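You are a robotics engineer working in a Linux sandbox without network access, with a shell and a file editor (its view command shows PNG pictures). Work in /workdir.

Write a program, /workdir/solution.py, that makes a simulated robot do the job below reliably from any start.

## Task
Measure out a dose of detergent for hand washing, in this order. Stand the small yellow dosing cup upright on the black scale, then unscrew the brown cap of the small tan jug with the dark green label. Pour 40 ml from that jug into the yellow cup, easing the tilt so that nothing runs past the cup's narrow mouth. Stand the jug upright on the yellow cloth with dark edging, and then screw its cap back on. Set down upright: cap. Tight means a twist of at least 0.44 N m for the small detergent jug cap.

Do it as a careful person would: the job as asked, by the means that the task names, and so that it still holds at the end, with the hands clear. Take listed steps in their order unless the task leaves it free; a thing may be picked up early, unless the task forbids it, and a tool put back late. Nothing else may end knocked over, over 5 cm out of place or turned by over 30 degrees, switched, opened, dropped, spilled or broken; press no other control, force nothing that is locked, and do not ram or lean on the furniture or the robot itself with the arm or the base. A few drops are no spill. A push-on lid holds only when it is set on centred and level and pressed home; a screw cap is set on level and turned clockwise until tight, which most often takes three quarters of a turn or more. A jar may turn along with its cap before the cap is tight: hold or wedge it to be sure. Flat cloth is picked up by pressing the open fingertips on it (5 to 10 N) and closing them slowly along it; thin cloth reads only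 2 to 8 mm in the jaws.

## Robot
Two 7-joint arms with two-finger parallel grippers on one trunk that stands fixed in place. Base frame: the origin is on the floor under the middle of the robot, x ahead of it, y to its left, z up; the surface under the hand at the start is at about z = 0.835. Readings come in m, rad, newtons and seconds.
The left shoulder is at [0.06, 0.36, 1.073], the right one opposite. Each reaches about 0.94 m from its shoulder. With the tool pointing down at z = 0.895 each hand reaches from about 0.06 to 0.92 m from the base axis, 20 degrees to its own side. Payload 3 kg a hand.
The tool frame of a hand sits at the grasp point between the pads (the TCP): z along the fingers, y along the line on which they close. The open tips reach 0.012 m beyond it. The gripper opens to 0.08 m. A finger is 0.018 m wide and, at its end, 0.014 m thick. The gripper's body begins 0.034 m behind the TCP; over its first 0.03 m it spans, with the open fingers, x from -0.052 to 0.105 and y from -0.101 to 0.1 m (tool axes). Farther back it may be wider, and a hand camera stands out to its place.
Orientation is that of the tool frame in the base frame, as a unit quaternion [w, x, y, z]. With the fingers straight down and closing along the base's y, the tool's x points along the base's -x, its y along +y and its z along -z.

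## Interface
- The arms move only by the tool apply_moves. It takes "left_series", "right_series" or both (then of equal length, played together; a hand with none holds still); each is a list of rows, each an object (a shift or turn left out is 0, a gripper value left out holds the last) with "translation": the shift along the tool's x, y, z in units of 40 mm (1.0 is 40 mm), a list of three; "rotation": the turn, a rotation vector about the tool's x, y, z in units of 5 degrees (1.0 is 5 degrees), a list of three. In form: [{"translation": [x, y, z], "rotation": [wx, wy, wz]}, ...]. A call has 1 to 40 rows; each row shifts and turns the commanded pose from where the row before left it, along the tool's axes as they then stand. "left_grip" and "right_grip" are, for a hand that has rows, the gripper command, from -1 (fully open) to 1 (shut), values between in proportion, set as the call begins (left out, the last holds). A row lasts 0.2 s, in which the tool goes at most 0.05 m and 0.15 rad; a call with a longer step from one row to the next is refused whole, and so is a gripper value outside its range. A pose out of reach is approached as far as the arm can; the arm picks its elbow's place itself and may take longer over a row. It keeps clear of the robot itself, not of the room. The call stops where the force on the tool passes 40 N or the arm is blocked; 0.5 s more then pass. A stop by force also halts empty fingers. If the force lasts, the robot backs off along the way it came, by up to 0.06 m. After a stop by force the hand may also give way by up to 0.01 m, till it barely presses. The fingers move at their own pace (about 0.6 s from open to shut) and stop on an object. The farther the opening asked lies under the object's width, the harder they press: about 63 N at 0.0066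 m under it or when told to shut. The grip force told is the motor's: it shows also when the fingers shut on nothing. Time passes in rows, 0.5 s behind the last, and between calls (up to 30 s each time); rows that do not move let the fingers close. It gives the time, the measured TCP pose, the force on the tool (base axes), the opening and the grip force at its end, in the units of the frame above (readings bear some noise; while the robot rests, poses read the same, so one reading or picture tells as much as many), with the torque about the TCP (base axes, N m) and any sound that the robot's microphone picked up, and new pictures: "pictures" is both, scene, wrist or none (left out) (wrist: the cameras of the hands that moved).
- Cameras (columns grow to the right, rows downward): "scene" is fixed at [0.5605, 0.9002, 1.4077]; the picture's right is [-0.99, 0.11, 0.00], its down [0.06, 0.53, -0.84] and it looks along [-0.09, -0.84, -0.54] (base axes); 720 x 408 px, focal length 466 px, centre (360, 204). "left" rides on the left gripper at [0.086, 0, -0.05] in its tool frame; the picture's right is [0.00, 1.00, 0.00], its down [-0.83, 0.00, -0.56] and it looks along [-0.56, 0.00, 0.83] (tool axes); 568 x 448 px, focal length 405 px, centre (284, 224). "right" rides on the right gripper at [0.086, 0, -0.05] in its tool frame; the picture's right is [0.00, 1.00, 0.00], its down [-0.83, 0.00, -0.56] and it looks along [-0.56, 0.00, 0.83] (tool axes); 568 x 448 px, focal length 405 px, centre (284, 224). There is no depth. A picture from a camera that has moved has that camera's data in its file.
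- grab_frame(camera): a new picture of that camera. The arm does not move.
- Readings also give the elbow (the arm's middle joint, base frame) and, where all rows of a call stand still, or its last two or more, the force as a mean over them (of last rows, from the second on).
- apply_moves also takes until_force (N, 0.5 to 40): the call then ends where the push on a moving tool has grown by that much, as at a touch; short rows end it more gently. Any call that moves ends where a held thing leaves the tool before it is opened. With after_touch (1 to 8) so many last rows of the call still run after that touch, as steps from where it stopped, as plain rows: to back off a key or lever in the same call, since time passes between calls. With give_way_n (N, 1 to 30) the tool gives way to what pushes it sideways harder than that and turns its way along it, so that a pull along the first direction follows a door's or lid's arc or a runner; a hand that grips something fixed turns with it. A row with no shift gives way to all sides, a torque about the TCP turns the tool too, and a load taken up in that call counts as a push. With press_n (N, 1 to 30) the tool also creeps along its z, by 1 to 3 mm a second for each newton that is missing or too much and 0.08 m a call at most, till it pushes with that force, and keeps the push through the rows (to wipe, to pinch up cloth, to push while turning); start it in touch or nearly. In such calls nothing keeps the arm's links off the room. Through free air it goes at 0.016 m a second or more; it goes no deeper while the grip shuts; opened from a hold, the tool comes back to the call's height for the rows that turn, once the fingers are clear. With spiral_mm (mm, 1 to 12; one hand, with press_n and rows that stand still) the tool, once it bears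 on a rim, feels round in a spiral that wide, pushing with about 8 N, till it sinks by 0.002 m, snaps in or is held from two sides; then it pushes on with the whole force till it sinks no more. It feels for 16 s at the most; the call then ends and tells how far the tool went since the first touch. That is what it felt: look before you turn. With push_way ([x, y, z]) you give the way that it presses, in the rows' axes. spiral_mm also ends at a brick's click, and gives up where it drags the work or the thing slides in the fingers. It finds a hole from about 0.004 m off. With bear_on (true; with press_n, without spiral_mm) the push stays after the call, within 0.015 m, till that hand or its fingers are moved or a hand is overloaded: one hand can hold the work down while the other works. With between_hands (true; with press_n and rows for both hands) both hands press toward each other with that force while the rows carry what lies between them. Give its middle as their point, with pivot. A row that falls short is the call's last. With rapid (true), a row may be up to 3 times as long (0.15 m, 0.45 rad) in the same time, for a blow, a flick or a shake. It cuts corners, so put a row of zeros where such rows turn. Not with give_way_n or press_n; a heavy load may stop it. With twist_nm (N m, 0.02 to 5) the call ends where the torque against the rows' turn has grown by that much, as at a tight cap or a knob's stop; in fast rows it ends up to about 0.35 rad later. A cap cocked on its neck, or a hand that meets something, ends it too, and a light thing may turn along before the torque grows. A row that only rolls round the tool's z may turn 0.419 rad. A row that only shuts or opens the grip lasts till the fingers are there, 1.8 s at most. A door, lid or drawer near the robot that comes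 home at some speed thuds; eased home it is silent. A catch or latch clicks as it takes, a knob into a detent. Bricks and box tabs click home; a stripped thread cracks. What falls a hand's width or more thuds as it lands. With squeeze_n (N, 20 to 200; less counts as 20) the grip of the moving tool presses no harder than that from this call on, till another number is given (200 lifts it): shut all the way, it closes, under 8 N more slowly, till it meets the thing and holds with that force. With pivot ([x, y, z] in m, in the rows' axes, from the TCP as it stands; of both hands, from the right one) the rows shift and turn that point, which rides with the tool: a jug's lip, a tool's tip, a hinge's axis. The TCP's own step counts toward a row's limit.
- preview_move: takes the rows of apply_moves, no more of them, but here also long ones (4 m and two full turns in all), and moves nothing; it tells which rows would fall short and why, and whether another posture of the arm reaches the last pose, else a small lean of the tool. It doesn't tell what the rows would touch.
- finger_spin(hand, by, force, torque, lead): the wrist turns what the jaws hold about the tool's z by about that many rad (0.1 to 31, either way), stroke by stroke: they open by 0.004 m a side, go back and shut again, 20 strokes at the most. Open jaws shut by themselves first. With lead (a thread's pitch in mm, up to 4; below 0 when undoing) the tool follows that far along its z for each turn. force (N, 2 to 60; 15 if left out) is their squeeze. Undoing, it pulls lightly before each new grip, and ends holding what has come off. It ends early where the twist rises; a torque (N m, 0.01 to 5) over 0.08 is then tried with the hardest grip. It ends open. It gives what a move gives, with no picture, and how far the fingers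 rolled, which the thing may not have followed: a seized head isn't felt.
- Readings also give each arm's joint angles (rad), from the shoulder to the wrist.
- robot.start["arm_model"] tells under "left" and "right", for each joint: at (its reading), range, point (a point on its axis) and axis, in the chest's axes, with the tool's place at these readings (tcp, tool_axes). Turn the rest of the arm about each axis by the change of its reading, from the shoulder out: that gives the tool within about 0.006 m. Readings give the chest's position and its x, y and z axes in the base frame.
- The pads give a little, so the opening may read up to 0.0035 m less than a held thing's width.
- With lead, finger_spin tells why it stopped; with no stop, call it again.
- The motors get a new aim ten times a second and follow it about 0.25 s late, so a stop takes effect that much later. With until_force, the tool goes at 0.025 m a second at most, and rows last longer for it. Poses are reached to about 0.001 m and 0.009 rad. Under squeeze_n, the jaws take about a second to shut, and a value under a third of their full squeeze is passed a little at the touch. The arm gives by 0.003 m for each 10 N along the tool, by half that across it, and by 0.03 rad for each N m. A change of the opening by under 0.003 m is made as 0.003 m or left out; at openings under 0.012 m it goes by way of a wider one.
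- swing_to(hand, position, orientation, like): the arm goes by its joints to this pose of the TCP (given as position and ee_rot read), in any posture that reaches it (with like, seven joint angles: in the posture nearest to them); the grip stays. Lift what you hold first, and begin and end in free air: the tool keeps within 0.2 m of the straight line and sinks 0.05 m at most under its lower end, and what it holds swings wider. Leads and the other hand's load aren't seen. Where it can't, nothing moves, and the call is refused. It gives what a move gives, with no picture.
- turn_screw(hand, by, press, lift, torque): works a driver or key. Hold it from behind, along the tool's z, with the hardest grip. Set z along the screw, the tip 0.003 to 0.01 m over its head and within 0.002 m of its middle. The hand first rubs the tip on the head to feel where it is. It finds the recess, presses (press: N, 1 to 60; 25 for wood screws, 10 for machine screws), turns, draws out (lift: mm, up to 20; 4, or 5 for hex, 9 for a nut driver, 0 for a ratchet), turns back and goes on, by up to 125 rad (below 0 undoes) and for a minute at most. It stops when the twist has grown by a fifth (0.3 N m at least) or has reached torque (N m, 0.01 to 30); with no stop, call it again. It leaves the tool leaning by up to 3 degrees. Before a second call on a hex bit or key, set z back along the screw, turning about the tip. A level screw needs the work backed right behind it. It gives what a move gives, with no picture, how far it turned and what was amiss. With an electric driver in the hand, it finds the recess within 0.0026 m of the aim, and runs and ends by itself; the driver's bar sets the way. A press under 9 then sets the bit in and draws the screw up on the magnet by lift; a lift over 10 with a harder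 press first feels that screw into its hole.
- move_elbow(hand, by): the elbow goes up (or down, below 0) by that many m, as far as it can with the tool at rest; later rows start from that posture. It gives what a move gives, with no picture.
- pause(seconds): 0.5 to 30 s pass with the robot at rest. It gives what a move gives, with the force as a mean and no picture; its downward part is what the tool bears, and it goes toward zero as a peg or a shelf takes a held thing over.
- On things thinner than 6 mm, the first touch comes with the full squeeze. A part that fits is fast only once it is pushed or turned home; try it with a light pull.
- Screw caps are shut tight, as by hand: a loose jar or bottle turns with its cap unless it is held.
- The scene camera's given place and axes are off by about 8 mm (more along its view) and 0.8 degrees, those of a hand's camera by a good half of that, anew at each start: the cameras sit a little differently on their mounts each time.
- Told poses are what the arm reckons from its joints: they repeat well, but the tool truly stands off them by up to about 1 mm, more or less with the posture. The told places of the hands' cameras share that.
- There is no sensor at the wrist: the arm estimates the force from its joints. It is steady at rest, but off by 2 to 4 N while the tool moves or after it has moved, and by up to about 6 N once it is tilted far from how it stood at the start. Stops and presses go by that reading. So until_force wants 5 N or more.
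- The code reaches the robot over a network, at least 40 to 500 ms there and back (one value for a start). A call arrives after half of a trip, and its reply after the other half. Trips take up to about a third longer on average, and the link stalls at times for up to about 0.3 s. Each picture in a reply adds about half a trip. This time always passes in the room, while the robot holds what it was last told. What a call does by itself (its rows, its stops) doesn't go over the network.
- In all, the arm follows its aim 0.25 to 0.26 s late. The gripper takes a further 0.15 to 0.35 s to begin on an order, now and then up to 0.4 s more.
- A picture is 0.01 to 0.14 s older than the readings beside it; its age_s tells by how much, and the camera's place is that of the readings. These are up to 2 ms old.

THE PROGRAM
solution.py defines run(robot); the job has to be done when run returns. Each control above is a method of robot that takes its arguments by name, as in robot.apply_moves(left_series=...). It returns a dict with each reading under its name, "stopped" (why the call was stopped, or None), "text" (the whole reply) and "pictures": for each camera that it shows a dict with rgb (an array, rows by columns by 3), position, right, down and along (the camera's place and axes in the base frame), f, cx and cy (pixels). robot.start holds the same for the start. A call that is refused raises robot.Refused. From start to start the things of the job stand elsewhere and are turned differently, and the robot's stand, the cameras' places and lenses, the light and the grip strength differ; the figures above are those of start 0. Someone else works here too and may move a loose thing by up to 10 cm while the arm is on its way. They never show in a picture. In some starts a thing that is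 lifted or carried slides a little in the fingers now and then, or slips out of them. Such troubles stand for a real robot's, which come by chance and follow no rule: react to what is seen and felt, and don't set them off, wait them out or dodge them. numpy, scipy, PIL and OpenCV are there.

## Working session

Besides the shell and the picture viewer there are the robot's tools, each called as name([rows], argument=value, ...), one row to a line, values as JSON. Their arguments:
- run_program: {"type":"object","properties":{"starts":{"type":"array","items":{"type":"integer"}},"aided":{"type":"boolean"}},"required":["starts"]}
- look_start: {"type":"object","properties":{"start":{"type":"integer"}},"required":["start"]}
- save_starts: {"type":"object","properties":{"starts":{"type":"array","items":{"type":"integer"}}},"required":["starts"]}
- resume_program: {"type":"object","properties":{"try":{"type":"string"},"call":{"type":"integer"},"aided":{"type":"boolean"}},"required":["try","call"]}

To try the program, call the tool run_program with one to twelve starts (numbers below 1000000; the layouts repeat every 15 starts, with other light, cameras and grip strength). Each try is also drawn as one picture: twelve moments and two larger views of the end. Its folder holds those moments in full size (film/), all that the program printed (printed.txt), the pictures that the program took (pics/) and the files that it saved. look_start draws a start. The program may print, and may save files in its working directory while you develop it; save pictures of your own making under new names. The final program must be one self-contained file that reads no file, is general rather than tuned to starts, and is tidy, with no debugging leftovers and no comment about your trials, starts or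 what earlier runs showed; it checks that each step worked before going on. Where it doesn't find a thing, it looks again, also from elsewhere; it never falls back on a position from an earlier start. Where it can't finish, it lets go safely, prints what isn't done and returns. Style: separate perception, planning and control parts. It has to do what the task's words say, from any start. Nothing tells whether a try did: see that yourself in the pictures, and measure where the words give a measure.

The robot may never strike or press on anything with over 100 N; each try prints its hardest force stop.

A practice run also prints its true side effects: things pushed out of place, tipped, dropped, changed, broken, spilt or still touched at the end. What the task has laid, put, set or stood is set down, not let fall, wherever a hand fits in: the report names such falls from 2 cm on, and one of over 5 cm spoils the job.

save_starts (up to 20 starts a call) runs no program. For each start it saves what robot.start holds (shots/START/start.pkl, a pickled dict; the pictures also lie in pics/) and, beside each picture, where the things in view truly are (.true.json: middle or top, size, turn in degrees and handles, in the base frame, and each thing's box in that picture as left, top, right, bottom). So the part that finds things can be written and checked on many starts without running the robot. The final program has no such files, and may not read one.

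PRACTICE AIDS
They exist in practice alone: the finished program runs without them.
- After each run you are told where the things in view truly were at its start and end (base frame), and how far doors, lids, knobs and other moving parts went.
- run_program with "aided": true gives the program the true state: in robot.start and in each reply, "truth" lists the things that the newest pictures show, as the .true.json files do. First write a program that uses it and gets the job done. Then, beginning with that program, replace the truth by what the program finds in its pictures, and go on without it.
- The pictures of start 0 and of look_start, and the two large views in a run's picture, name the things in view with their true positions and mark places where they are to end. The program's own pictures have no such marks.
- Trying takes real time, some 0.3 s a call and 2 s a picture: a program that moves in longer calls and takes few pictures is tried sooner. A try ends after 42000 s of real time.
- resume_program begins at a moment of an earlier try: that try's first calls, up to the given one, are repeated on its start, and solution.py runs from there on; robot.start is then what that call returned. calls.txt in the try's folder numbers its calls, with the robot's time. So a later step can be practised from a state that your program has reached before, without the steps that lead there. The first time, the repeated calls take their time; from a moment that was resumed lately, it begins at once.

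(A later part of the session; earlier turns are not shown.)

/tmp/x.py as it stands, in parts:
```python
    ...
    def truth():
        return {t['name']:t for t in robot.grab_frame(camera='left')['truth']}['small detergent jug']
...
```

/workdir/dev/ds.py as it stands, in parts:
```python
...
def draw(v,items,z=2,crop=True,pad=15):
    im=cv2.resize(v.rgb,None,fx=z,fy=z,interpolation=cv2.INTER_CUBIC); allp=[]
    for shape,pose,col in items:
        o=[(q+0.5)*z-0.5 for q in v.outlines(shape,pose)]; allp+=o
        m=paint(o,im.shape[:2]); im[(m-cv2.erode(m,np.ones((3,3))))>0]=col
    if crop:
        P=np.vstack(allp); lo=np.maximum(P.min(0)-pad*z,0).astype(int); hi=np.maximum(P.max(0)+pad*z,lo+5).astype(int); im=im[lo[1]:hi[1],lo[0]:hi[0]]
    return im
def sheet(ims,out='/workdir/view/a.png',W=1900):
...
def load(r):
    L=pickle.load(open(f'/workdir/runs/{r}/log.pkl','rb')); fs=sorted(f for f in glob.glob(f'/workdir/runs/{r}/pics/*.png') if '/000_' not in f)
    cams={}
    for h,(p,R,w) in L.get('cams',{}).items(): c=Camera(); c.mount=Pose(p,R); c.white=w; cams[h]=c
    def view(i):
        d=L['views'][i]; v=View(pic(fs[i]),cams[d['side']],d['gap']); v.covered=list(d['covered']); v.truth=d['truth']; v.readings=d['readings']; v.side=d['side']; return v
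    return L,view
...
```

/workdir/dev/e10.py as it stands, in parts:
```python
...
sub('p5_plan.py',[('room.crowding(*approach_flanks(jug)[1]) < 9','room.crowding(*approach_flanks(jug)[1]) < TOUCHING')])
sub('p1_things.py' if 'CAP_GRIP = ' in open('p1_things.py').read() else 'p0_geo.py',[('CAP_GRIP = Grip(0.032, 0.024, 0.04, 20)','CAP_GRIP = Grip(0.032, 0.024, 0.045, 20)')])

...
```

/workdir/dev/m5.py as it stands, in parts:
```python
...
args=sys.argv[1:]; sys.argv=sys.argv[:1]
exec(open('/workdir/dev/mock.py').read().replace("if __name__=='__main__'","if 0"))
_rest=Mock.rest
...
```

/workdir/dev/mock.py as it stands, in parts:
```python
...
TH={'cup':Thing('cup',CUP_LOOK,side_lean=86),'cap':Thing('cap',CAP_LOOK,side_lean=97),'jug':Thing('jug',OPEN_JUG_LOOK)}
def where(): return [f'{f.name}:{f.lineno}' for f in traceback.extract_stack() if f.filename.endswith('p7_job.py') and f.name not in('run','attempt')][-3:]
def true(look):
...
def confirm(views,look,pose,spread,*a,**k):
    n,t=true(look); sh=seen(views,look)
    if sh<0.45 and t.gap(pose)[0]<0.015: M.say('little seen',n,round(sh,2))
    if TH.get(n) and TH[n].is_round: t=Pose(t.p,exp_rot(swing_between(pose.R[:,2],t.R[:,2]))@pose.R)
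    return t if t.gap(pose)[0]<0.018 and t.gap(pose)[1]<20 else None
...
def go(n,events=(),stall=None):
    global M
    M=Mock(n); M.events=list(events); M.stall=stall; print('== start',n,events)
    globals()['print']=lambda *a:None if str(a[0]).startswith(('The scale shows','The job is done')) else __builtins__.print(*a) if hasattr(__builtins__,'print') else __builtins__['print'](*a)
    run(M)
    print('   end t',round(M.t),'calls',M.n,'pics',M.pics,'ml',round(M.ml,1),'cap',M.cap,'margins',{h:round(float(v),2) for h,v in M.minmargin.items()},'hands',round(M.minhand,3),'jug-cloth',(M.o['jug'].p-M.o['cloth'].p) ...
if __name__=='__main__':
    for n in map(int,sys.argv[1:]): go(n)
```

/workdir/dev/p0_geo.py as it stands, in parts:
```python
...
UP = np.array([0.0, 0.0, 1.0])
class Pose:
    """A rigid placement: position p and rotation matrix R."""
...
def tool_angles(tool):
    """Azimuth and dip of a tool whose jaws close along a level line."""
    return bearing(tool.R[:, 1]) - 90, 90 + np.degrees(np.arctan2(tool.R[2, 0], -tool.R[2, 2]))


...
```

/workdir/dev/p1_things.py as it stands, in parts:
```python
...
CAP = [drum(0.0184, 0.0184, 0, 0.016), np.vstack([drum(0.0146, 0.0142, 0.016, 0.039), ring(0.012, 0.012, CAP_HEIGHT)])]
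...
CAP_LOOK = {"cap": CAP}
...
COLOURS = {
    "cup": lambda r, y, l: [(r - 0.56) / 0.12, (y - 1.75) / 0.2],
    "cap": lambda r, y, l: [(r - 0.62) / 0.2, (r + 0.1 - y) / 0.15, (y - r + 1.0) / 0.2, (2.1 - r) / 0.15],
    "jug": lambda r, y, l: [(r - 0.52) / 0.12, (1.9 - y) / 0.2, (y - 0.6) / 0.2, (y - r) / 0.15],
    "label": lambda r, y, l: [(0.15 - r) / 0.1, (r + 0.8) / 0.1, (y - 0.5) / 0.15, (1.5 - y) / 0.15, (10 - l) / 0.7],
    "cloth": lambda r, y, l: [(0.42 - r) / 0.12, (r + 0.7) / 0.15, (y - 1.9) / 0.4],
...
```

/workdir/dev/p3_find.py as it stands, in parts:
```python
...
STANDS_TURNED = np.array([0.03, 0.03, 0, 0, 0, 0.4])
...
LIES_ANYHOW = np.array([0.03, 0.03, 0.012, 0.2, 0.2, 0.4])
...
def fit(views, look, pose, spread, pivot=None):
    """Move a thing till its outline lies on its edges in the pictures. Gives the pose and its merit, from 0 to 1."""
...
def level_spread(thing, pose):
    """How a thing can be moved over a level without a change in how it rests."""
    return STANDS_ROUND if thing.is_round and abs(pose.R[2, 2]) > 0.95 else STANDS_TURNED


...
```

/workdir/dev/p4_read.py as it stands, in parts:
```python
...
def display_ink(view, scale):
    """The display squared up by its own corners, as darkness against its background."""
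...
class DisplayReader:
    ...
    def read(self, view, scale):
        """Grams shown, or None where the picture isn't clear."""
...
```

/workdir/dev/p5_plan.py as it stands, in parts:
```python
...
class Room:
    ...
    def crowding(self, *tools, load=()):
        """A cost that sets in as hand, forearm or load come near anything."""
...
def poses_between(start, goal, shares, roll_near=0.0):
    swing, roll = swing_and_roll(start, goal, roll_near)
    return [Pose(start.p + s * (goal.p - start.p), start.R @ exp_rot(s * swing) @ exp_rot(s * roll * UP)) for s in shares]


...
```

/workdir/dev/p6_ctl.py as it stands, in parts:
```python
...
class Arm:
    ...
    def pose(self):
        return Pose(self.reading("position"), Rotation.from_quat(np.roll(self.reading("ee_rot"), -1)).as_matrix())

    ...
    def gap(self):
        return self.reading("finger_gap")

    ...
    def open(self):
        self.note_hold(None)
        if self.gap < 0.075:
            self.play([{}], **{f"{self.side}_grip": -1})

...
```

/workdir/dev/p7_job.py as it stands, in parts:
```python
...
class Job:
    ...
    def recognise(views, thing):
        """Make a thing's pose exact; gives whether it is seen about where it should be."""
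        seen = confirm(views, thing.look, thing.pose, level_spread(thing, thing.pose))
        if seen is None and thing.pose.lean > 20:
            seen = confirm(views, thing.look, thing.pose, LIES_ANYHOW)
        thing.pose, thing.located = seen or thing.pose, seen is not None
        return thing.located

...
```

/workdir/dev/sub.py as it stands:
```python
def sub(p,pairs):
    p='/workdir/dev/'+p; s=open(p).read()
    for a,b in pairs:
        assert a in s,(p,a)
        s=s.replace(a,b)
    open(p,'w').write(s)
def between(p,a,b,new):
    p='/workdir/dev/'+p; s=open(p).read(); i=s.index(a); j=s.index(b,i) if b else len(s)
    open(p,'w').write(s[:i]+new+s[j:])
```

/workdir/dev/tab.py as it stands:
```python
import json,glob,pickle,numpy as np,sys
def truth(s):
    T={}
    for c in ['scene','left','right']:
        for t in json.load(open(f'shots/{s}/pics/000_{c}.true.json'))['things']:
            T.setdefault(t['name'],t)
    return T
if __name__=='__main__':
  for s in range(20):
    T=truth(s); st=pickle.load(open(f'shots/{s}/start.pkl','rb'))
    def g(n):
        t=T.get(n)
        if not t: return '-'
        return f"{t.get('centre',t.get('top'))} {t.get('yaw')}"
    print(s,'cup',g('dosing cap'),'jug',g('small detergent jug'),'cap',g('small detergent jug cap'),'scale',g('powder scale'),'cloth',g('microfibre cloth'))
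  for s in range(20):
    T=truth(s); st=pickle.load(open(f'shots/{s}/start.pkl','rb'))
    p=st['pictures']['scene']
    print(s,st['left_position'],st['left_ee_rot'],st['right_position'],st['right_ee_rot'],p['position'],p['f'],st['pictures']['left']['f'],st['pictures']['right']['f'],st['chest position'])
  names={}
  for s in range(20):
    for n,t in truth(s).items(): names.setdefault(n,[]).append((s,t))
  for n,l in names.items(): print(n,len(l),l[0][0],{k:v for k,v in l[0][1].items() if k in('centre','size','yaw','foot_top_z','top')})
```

```bash
cd /workdir/dev; cat > m6.py <<'E'
import sys
args=sys.argv[1:]; sys.argv=sys.argv[:1]
exec(open('/workdir/dev/mock.py').read().replace("if __name__=='__main__'","if 0"))
P=__builtins__.print
_lr=low_route
def low_route(thing,goal,room,roll):
    r=_lr(thing,goal,room,roll); rel=lambda p:(p.p-room.origin).round(3)
    cr=lambda a,b:round(room.crowding(*poses_between(a,b,np.linspace(0,1,8))),1)
    P('  route',thing.name,room.side,np.round(tool_angles(thing.holder.pose)),'->',rel(goal),np.round(tool_angles(goal)),r and (rel(r[1]),cr(r[1],goal)),round(np.degrees(roll)))
    return r
_pp=plan_pick
def plan_pick(thing,room):
    t=time.time(); g,c=_pp(thing,room); P('  pick',thing.name,room.side,np.round(tool_angles(g)),round(c,1),round(time.time()-t,1),'s'); return g,c
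for n in map(int,args): go(n)
E
python3 m6.py 0 1 2 3 4 5 6 7 > /tmp/a.txt & python3 m6.py 8 9 10 11 12 13 14 > /tmp/b.txt; wait; cat /tmp/a.txt /tmp/b.txt | grep -v "route cup" | cut -c1-150 | sed 's/calls.*margins//; s/jug-cloth.*//; s/array//; s/np.float64//'
```

```text
== start 0 ()
  pick cup left [-15.  90.] 0.0 2.1 s
  route cap right [-125.   90.] -> [ 0.085 -0.3    0.047] [-195.   90.] (([ 0.085, -0.3  ,  0.23 ]), (0.3)) 144
  pick cap left [15. 90.] 0.2 1.4 s
  route cap left [15. 90.] -> [ 0.006 -0.421  0.232] [15. 90.] (([ 0.006, -0.421,  0.25 ]), 0) 87
   end t 448  {'left': 0.42, 'right': 0.43} hands 0.024 
== start 1 ()
  pick cup left [-75.  66.] 0.9 1.4 s
  route cap right [-120.   90.] -> [ 0.085 -0.3    0.047] [-220.   90.] (([ 0.085, -0.3  ,  0.23 ]), (0.3)) 144
  pick cap left [15. 90.] 0.2 1.5 s
  route cap left [15. 90.] -> [ 0.006 -0.421  0.232] [15. 90.] (([ 0.006, -0.421,  0.25 ]), 0) 87
   end t 431  {'left': 0.21, 'right': 0.44} hands 0.024 
== start 2 ()
  pick cup left [-60.  90.] 0.3 1.4 s
  route cap right [-118.   90.] -> [ 0.085 -0.3    0.047] [-217.   90.] (([ 0.084, -0.301,  0.23 ]), 0) 142
  pick cap left [15. 90.] 0.2 1.6 s
  route cap left [15. 90.] -> [ 0.006 -0.421  0.232] [15. 90.] (([ 0.006, -0.421,  0.25 ]), 0) 85
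   end t 432  {'left': 0.2, 'right': 0.46} hands 0.024 
== start 3 ()
  pick cup left [15. 90.] 0.2 1.4 s
  route cap right [-126.   90.] -> [ 0.072 -0.311  0.047] [-210.   90.] (([ 0.053, -0.327,  0.23 ]), (0.0)) 142
  pick cap left [-120.   90.] 0.5 1.5 s
  route cap left [-120.   90.] -> [ 0.006 -0.421  0.232] [-120.   90.] (([ 0.006, -0.421,  0.25 ]), 0) -35
   end t 428  {'left': 0.54, 'right': 0.45} hands 0.024 
== start 4 ()
  pick cup left [ 0. 90.] 0.1 1.3 s
  route cap right [-120.   90.] -> [ 0.085 -0.3    0.047] [-220.   90.] (([ 0.085, -0.3  ,  0.23 ]), (0.3)) 144
  pick cap left [15. 90.] 0.2 1.5 s
  route cap left [15. 90.] -> [ 0.006 -0.421  0.232] [15. 90.] (([ 0.006, -0.421,  0.25 ]), 0) 87
   end t 429  {'left': 0.28, 'right': 0.44} hands 0.024 
== start 5 ()
  pick cup left [15. 90.] 0.2 1.4 s
  route cap right [-123.   90.] -> [ 0.085 -0.3    0.047] [-192.   90.] (([ 0.084, -0.301,  0.23 ]), (0.9)) 142
  pick cap left [15. 90.] 0.2 1.6 s
  route cap left [15. 90.] -> [ 0.006 -0.421  0.232] [15. 90.] (([ 0.006, -0.421,  0.25 ]), 0) 83
   end t 429  {'left': 0.44, 'right': 0.45} hands 0.024 
== start 6 ()
  pick cup left [-75.  90.] 0.3 1.3 s
  route cap right [-125.   90.] -> [ 0.085 -0.3    0.047] [-195.   90.] (([ 0.085, -0.3  ,  0.23 ]), (0.3)) 144
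  pick cap left [15. 90.] 0.2 0.8 s
  route cap left [15. 90.] -> [ 0.006 -0.421  0.232] [15. 90.] (([ 0.006, -0.421,  0.25 ]), 0) 87
   end t 431  {'left': 0.42, 'right': 0.43} hands 0.024 
== start 7 ()
  pick cup left [-30.  78.] 0.4 0.8 s
  route cap right [-123.   90.] -> [ 0.085 -0.3    0.047] [-192.   90.] (([ 0.084, -0.301,  0.23 ]), (0.9)) 142
  pick cap left [15. 90.] 0.2 0.8 s
  route cap left [15. 90.] -> [ 0.006 -0.421  0.232] [15. 90.] (([ 0.006, -0.421,  0.25 ]), 0) 83
   end t 427  {'left': 0.21, 'right': 0.45} hands 0.024 
== start 8 ()
  pick cup left [-60.  78.] 0.5 1.5 s
  route cap right [-126.   90.] -> [ 0.072 -0.311  0.047] [-210.   90.] (([ 0.053, -0.327,  0.23 ]), (0.0)) 142
  pick cap left [-120.   90.] 0.5 1.4 s
  route cap left [-120.   90.] -> [ 0.006 -0.421  0.232] [-120.   90.] (([ 0.006, -0.421,  0.25 ]), 0) -35
   end t 432  {'left': 0.35, 'right': 0.45} hands 0.024 
== start 9 ()
  pick cup left [-30.  90.] 0.1 1.3 s
  route cap right [-123.   90.] -> [ 0.085 -0.3    0.047] [-192.   90.] (([ 0.084, -0.301,  0.23 ]), (0.9)) 142
  pick cap left [15. 90.] 0.2 1.4 s
  route cap left [15. 90.] -> [ 0.006 -0.421  0.232] [15. 90.] (([ 0.006, -0.421,  0.25 ]), 0) 83
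   end t 426  {'left': 0.2, 'right': 0.45} hands 0.024 
== start 10 ()
  pick cup left [-15.  90.] 0.0 1.6 s
  route cap right [-121.   90.] -> [ 0.075 -0.31   0.047] [-205.   90.] (([ 0.058, -0.328,  0.23 ]), (0.9)) 143
  pick cap left [-105.   90.] 0.5 1.3 s
  route cap left [-105.   90.] -> [ 0.006 -0.421  0.232] [-105.   90.] (([ 0.006, -0.421,  0.25 ]), 0) -24
   end t 426  {'left': 0.43, 'right': 0.45} hands 0.024 
== start 11 ()
  pick cup left [-15.  90.] 0.0 2.5 s
  route cap right [-123.   90.] -> [ 0.085 -0.3    0.047] [-192.   90.] (([ 0.084, -0.301,  0.23 ]), (0.9)) 142
  pick cap left [15. 90.] 0.2 1.2 s
  route cap left [15. 90.] -> [ 0.006 -0.421  0.232] [15. 90.] (([ 0.006, -0.421,  0.25 ]), 0) 83
   end t 429  {'left': 0.26, 'right': 0.45} hands 0.024 
== start 12 ()
  pick cup left [-60.  90.] 0.2 1.6 s
  route cap right [-123.   90.] -> [ 0.085 -0.3    0.047] [-192.   90.] (([ 0.084, -0.301,  0.23 ]), (0.9)) 142
  pick cap left [15. 90.] 0.2 1.3 s
  route cap left [15. 90.] -> [ 0.006 -0.421  0.232] [15. 90.] (([ 0.006, -0.421,  0.25 ]), 0) 83
   end t 430  {'left': 0.32, 'right': 0.45} hands 0.024 
== start 13 ()
  pick cup left [-90.  78.] 0.7 1.5 s
  route cap right [-125.   90.] -> [ 0.085 -0.3    0.047] [-195.   90.] (([ 0.085, -0.3  ,  0.23 ]), (0.3)) 144
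  pick cap left [15. 90.] 0.2 1.2 s
  route cap left [15. 90.] -> [ 0.006 -0.421  0.232] [15. 90.] (([ 0.006, -0.421,  0.25 ]), 0) 87
   end t 430  {'left': 0.23, 'right': 0.43} hands 0.024 
== start 14 ()
  pick cup left [ 0. 90.] 0.1 1.7 s
  route cap right [-121.   90.] -> [ 0.075 -0.31   0.047] [-205.   90.] (([ 0.058, -0.328,  0.23 ]), (0.9)) 143
  pick cap left [-105.   90.] 0.5 1.3 s
  route cap left [-105.   90.] -> [ 0.006 -0.421  0.232] [-105.   90.] (([ 0.006, -0.421,  0.25 ]), 0) -24
   end t 431  {'left': 0.43, 'right': 0.45} hands 0.024 
```

```bash
cd /workdir/dev; cat > t16.py <<'E'
# replay of logged cap events with old and new colour
exec(open('/workdir/dev/ds.py').read())
OLD=COLOURS['cap']
NEW=lambda r, y, l: [(r - 0.62) / 0.2, (r + 0.1 + 0.45 * np.clip(7.2 - l, 0, 1.6) - y) / 0.15, (y - r + 1.0) / 0.2, (2.1 - r) / 0.15]
for run in sys.argv[1:]:
    L,view=load(run); out=[]
    for e in L['events']:
        if e[0]!='confirm' or e[1] not in('CAP_LOOK','SHUT_JUG_LOOK'): continue
        args=[Pose(*a) if isinstance(a,tuple) else a for a in e[3]]; res=[]
        for col in(OLD,NEW):
            COLOURS['cap']=col; vs=[view(i) for i in e[2] if i<len(L['views'])]
            if e[1]=='CAP_LOOK':
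                for v in vs: v.covered=[]
            res.append(fit(vs,globals()[e[1]],*args))
        d=res[0][0].gap(res[1][0])[0]*1e3
        if abs(res[0][1]-res[1][1])>0.06 or d>1 or min(res[0][1],res[1][1])<.55 and max(res[0][1],res[1][1])>.3: out.append(f"{e[1][:4]} v{e[2][-1]} {e[5][-2]} {res[0][1]:.2f}->{res[1][1]:.2f} d{d:.1f}")
    print(run,'; '.join(out))
E
python3 t16.py 032_start44 032_start33 032_start35 032_start38 032_start39 031_start28 > /tmp/a.txt & python3 t16.py 033_start34 032_start34 032_start40 032_start42 032_start36 031_start30 > /tmp/b.txt; wait; cat /tmp/a.txt /tmp/b.txt
```

```text
032_start44 CAP_ v126 close_in 0.68->0.87 d0.4; CAP_ v127 close_in 0.40->0.57 d4.9; CAP_ v131 close_in 0.65->0.87 d0.3; CAP_ v132 close_in 0.39->0.52 d4.5; CAP_ v136 close_in 0.67->0.85 d0.2; CAP_ v137 close_in 0.37->0.52 d3.9; CAP_ v141 close_in 0.67->0.86 d0.3; CAP_ v142 close_in 0.38->0.58 d4.6; CAP_ v149 close_in 0.66->0.79 d0.3; CAP_ v150 close_in 0.40->0.56 d4.7; CAP_ v154 close_in 0.66->0.87 d0.2; CAP_ v155 close_in 0.37->0.58 d4.8; CAP_ v159 close_in 0.67->0.81 d0.1; CAP_ v160 close_in 0.39->0.53 d4.7; CAP_ v164 close_in 0.64->0.83 d0.1; CAP_ v165 close_in 0.37->0.57 d4.5; CAP_ v172 close_in 0.64->0.83 d0.2; CAP_ v173 close_in 0.37->0.55 d4.8; CAP_ v177 close_in 0.64->0.85 d0.3; CAP_ v178 close_in 0.36->0.59 d4.4; CAP_ v182 close_in 0.64->0.81 d0.3; CAP_ v183 close_in 0.38->0.59 d4.3; CAP_ v187 close_in 0.66->0.87 d0.2; CAP_ v188 close_in 0.38->0.57 d4.5; CAP_ v195 close_in 0.67->0.80 d0.3; CAP_ v196 close_in 0.38->0.60 d5.0; CAP_ v200 close_in 0.68->0.88 d0.2; CAP_ v201 close_in 0.36->0.55 d5.0; CAP_ v205 close_in 0.67->0.89 d0.2; CAP_ v206 close_in 0.39->0.57 d4.8; CAP_ v210 close_in 0.64->0.80 d0.3; CAP_ v211 close_in 0.38->0.55 d5.0
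032_start33 
032_start35 
032_start38 
032_start39 
031_start28 
033_start34 CAP_ v92 close_in 0.29->0.33 d0.7; CAP_ v107 close_in 0.33->0.33 d0.0; CAP_ v108 close_in 0.31->0.33 d0.5
032_start34 
032_start40 
032_start42 
032_start36 
031_start30 
```

```bash
cd /workdir/dev; python3 - <<'E'
from sub import *
sub('p1_things.py',[('''    "cap": lambda r, y, l: [(r - 0.62) / 0.2, (r + 0.1 - y) / 0.15, (y - r + 1.0) / 0.2, (2.1 - r) / 0.15],''','''    "cap": lambda r, y, l: [(r - 0.62) / 0.2, (r + np.clip(3.3 - 0.45 * l, 0.1, 0.8) - y) / 0.15, (y - r + 1.0) / 0.2, (2.1 - r) / 0.15],''')])
E
cat > t17.py <<'E'
exec(open('/workdir/dev/ds.py').read())
ims=[]
for run,ids in(('032_start44',(126,127)),('033_start34',(38,92,107,108))):
    L,view=load(run)
    for i in ids:
        e=[e for e in L['events'] if e[0]=='confirm' and e[2]==[i]][-1]; v=view(i); P=Pose(*e[3][0]); v.covered=[]
        a=fit([v],CAP_LOOK,P,STANDS_TURNED); b=fit([v],CAP_LOOK,P,LIES_ANYHOW); t=v.truth.get('small detergent jug cap')
        print(i,e[5][-3:],round(P.lean),round(a[1],2),round(b[1],2),round(b[0].lean),a[0](.021*UP).round(3),b[0](.021*UP).round(3),t and (t['centre'],t['tilt']))
        ims.append(draw(v,[(CAP,a[0],(0,255,255)),(CAP,b[0],(255,0,255))],z=2,pad=40))
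sheet(ims,W=1500)
E
python3 t17.py
```

```text
126 ['fetch', 'close_in', 'recognise'] 97 0.85 0.89 88 [0.56  0.156 0.853] [0.56  0.155 0.853] None
127 ['fetch', 'close_in', 'recognise'] 97 0.57 0.88 88 [0.561 0.158 0.853] [0.561 0.155 0.854] None
38 ['fetch', 'close_in', 'recognise'] 97 0.62 0.63 89 [0.613 0.036 0.853] [0.614 0.035 0.851] ([0.611, 0.038, 0.858], 79)
92 ['fetch', 'close_in', 'recognise'] 0 0.42 0.77 36 [0.521 0.15  0.856] [0.522 0.15  0.852] ([0.531, 0.164, 0.856], 0)
107 ['fetch', 'close_in', 'recognise'] 0 0.49 0.6 21 [0.52  0.148 0.856] [0.515 0.144 0.86 ] ([0.527, 0.164, 0.856], 0)
108 ['fetch', 'close_in', 'recognise'] 0 0.4 0.73 31 [0.523 0.153 0.856] [0.525 0.155 0.851] ([0.527, 0.164, 0.856], 0)
```

View /workdir/view/a.png

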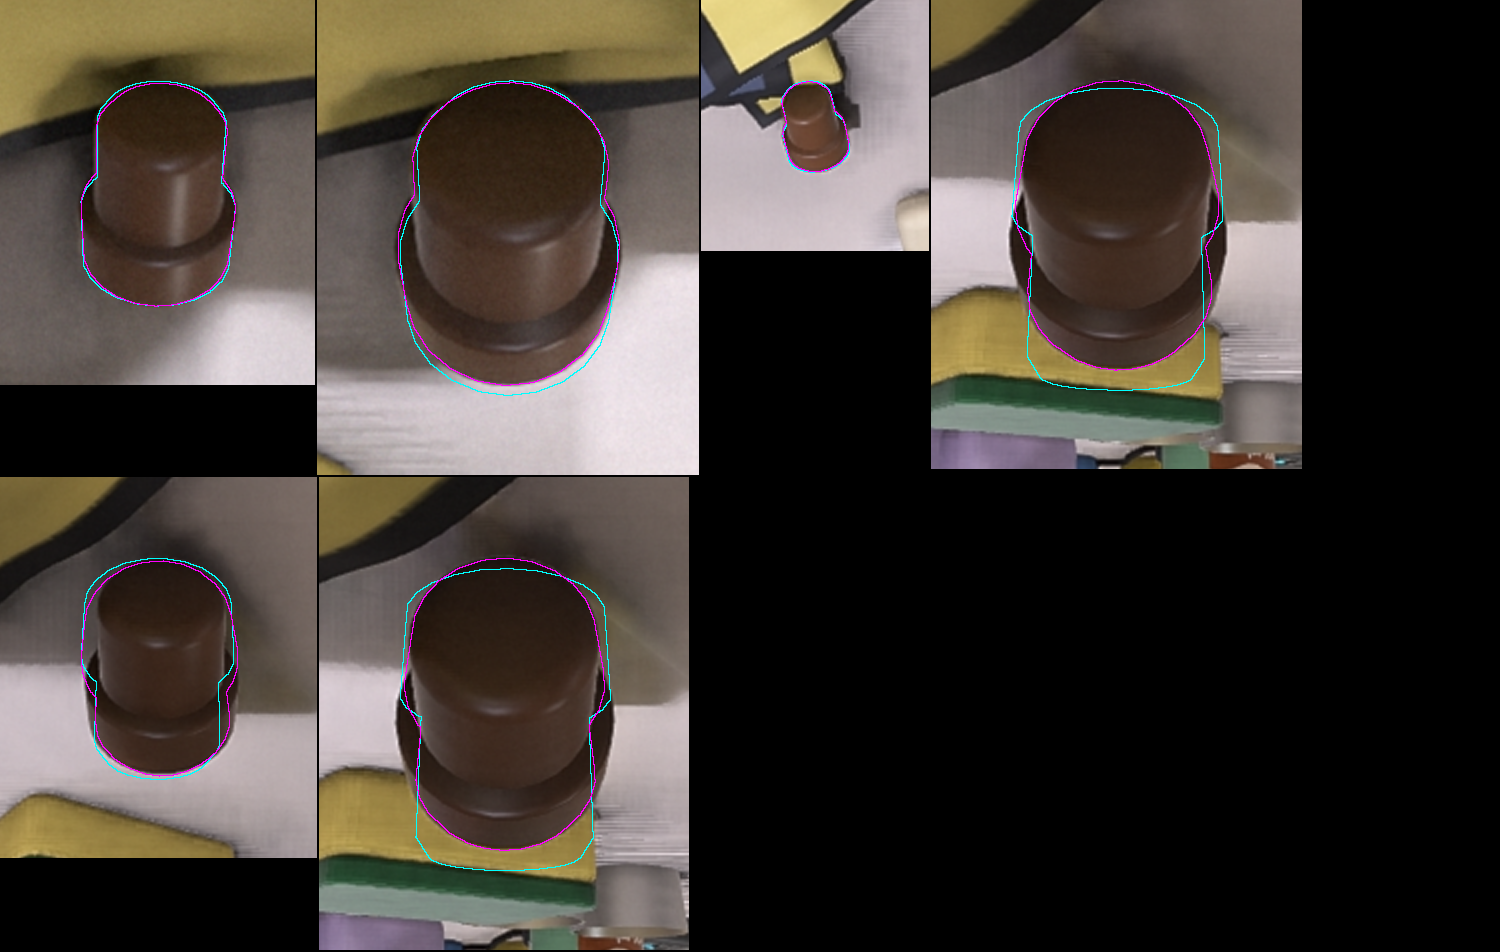

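```bash
cd /workdir/dev; python3 - <<'E'
from sub import *
sub('p7_job.py',[('''        seen = confirm(views, thing.look, thing.pose, level_spread(thing, thing.pose))
        if seen is None and thing.pose.lean > 20:
            seen = confirm(views, thing.look, thing.pose, LIES_ANYHOW)
''','''        lies = 20 < thing.pose.lean < 160
        seen = confirm(views, thing.look, thing.pose, LIES_ANYHOW if lies else level_spread(thing, thing.pose))
''')])
E
cat > t18.py <<'E'
exec(open('/workdir/dev/ds.py').read())
ims=[]
for run,sel in(('032_start41',slice(0,3)),('032_start33',slice(0,60,25))):
    L,view=load(run)
    for i,r,t,_,sc in L['reads'][sel]:
        ink=display_ink(view(i),Pose(*sc)); ims.append(cv2.resize((255-255*ink/ink.max()).astype(np.uint8),None,fx=4,fy=4))
        on=ink>0.5*ink.max(); cols=np.flatnonzero(np.diff(np.r_[0,on[:,:].any(0),0]))/2
        print(run,r,ink.shape,cols.tolist(),[(np.flatnonzero(on[:,int(2*a):int(2*b)].any(1))[[0,-1]]/2).tolist() for a,b in cols.reshape(-1,2)])
sheet(ims,W=1500)
E
python3 t18.py
```

```text
032_start41 None (46, 116) [3.5, 19.0, 20.0, 28.5, 30.0, 38.5, 45.5, 53.5] [[3.0, 15.0], [3.0, 15.5], [3.0, 15.0], [6.0, 19.0]]
032_start41 None (46, 116) [3.5, 18.0, 19.0, 27.5, 29.0, 37.5, 44.5, 53.0] [[3.0, 14.0], [3.0, 15.0], [2.5, 15.0], [6.0, 19.0]]
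032_start41 None (46, 116) [3.5, 9.0, 9.5, 19.0, 20.0, 28.5, 30.0, 38.5, 45.0, 53.5] [[10.0, 11.5], [3.0, 14.5], [3.0, 15.5], [3.0, 15.0], [6.0, 19.0]]
032_start33 16 (46, 116) [9.0, 18.5, 20.5, 30.5, 39.0, 49.0] [[1.5, 16.0], [1.5, 16.0], [5.0, 15.5]]
032_start33 16 (46, 116) [9.5, 18.5, 21.0, 31.0, 39.5, 49.0] [[1.5, 16.0], [1.0, 16.0], [5.0, 15.5]]
032_start33 46 (46, 116) [7.5, 30.0, 39.0, 48.5] [[1.0, 16.0], [5.0, 15.5]]
```

View /workdir/view/a.png

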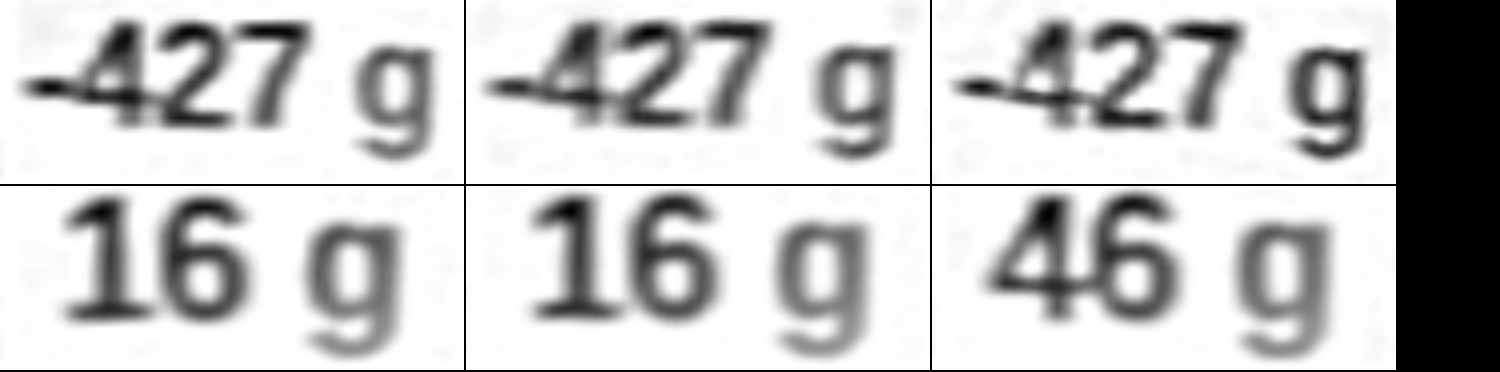

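```bash
cd /workdir/dev; ls; wc -l p*.py; cat build.sh
```

```text
build.sh
c1.py
cal.py
ds.py
e1.py
e10.py
e11.py
e2.py
e3.py
e4.py
e5.py
e6.py
e7.py
e8.py
e9.py
el.py
ev1.py
ev2.py
ev3.py
ev4.py
ev5.py
ev6.py
flt.py
geo.py
glyph.py
glyph2.py
glyph3.py
hook.py
k1.py
k2.py
k3.py
kin.py
lg.py
lib0.py
m2.py
m3.py
m4.py
m5.py
m6.py
mock.py
mont.py
o1.py
old8
old_p5.txt
old_p6.txt
p0_geo.py
p1_things.py
p2_view.py
p3_find.py
p4_read.py
p5_plan.py
p6_ctl.py
p7_job.py
rd.py
shape.py
shape2.py
sl.py
sub.py
t1.py
t10.py
t11.py
t12.py
t13.py
t14.py
t15.py
t16.py
t17.py
t18.py
t2.py
t3.py
t4.py
t5.py
t6.py
t7.py
t8.py
t9.py
tab.py
v1.py
viz.py
w1.py
w2.py
w3.py
x1.py
x2.py
x3.py
x4.py
x5.py
  122 p0_geo.py
  120 p1_things.py
  158 p2_view.py
  185 p3_find.py
   79 p4_read.py
  433 p5_plan.py
  194 p6_ctl.py
  546 p7_job.py
 1837 total
#!/bin/bash
# build.sh [log|final] [extra file]
cd /workdir; cat dev/p[0-9]_*.py > solution.py
case $1 in log) cat dev/hook.py $2 >> solution.py;; esac
python3 -c "import solution" && wc -l solution.py
```

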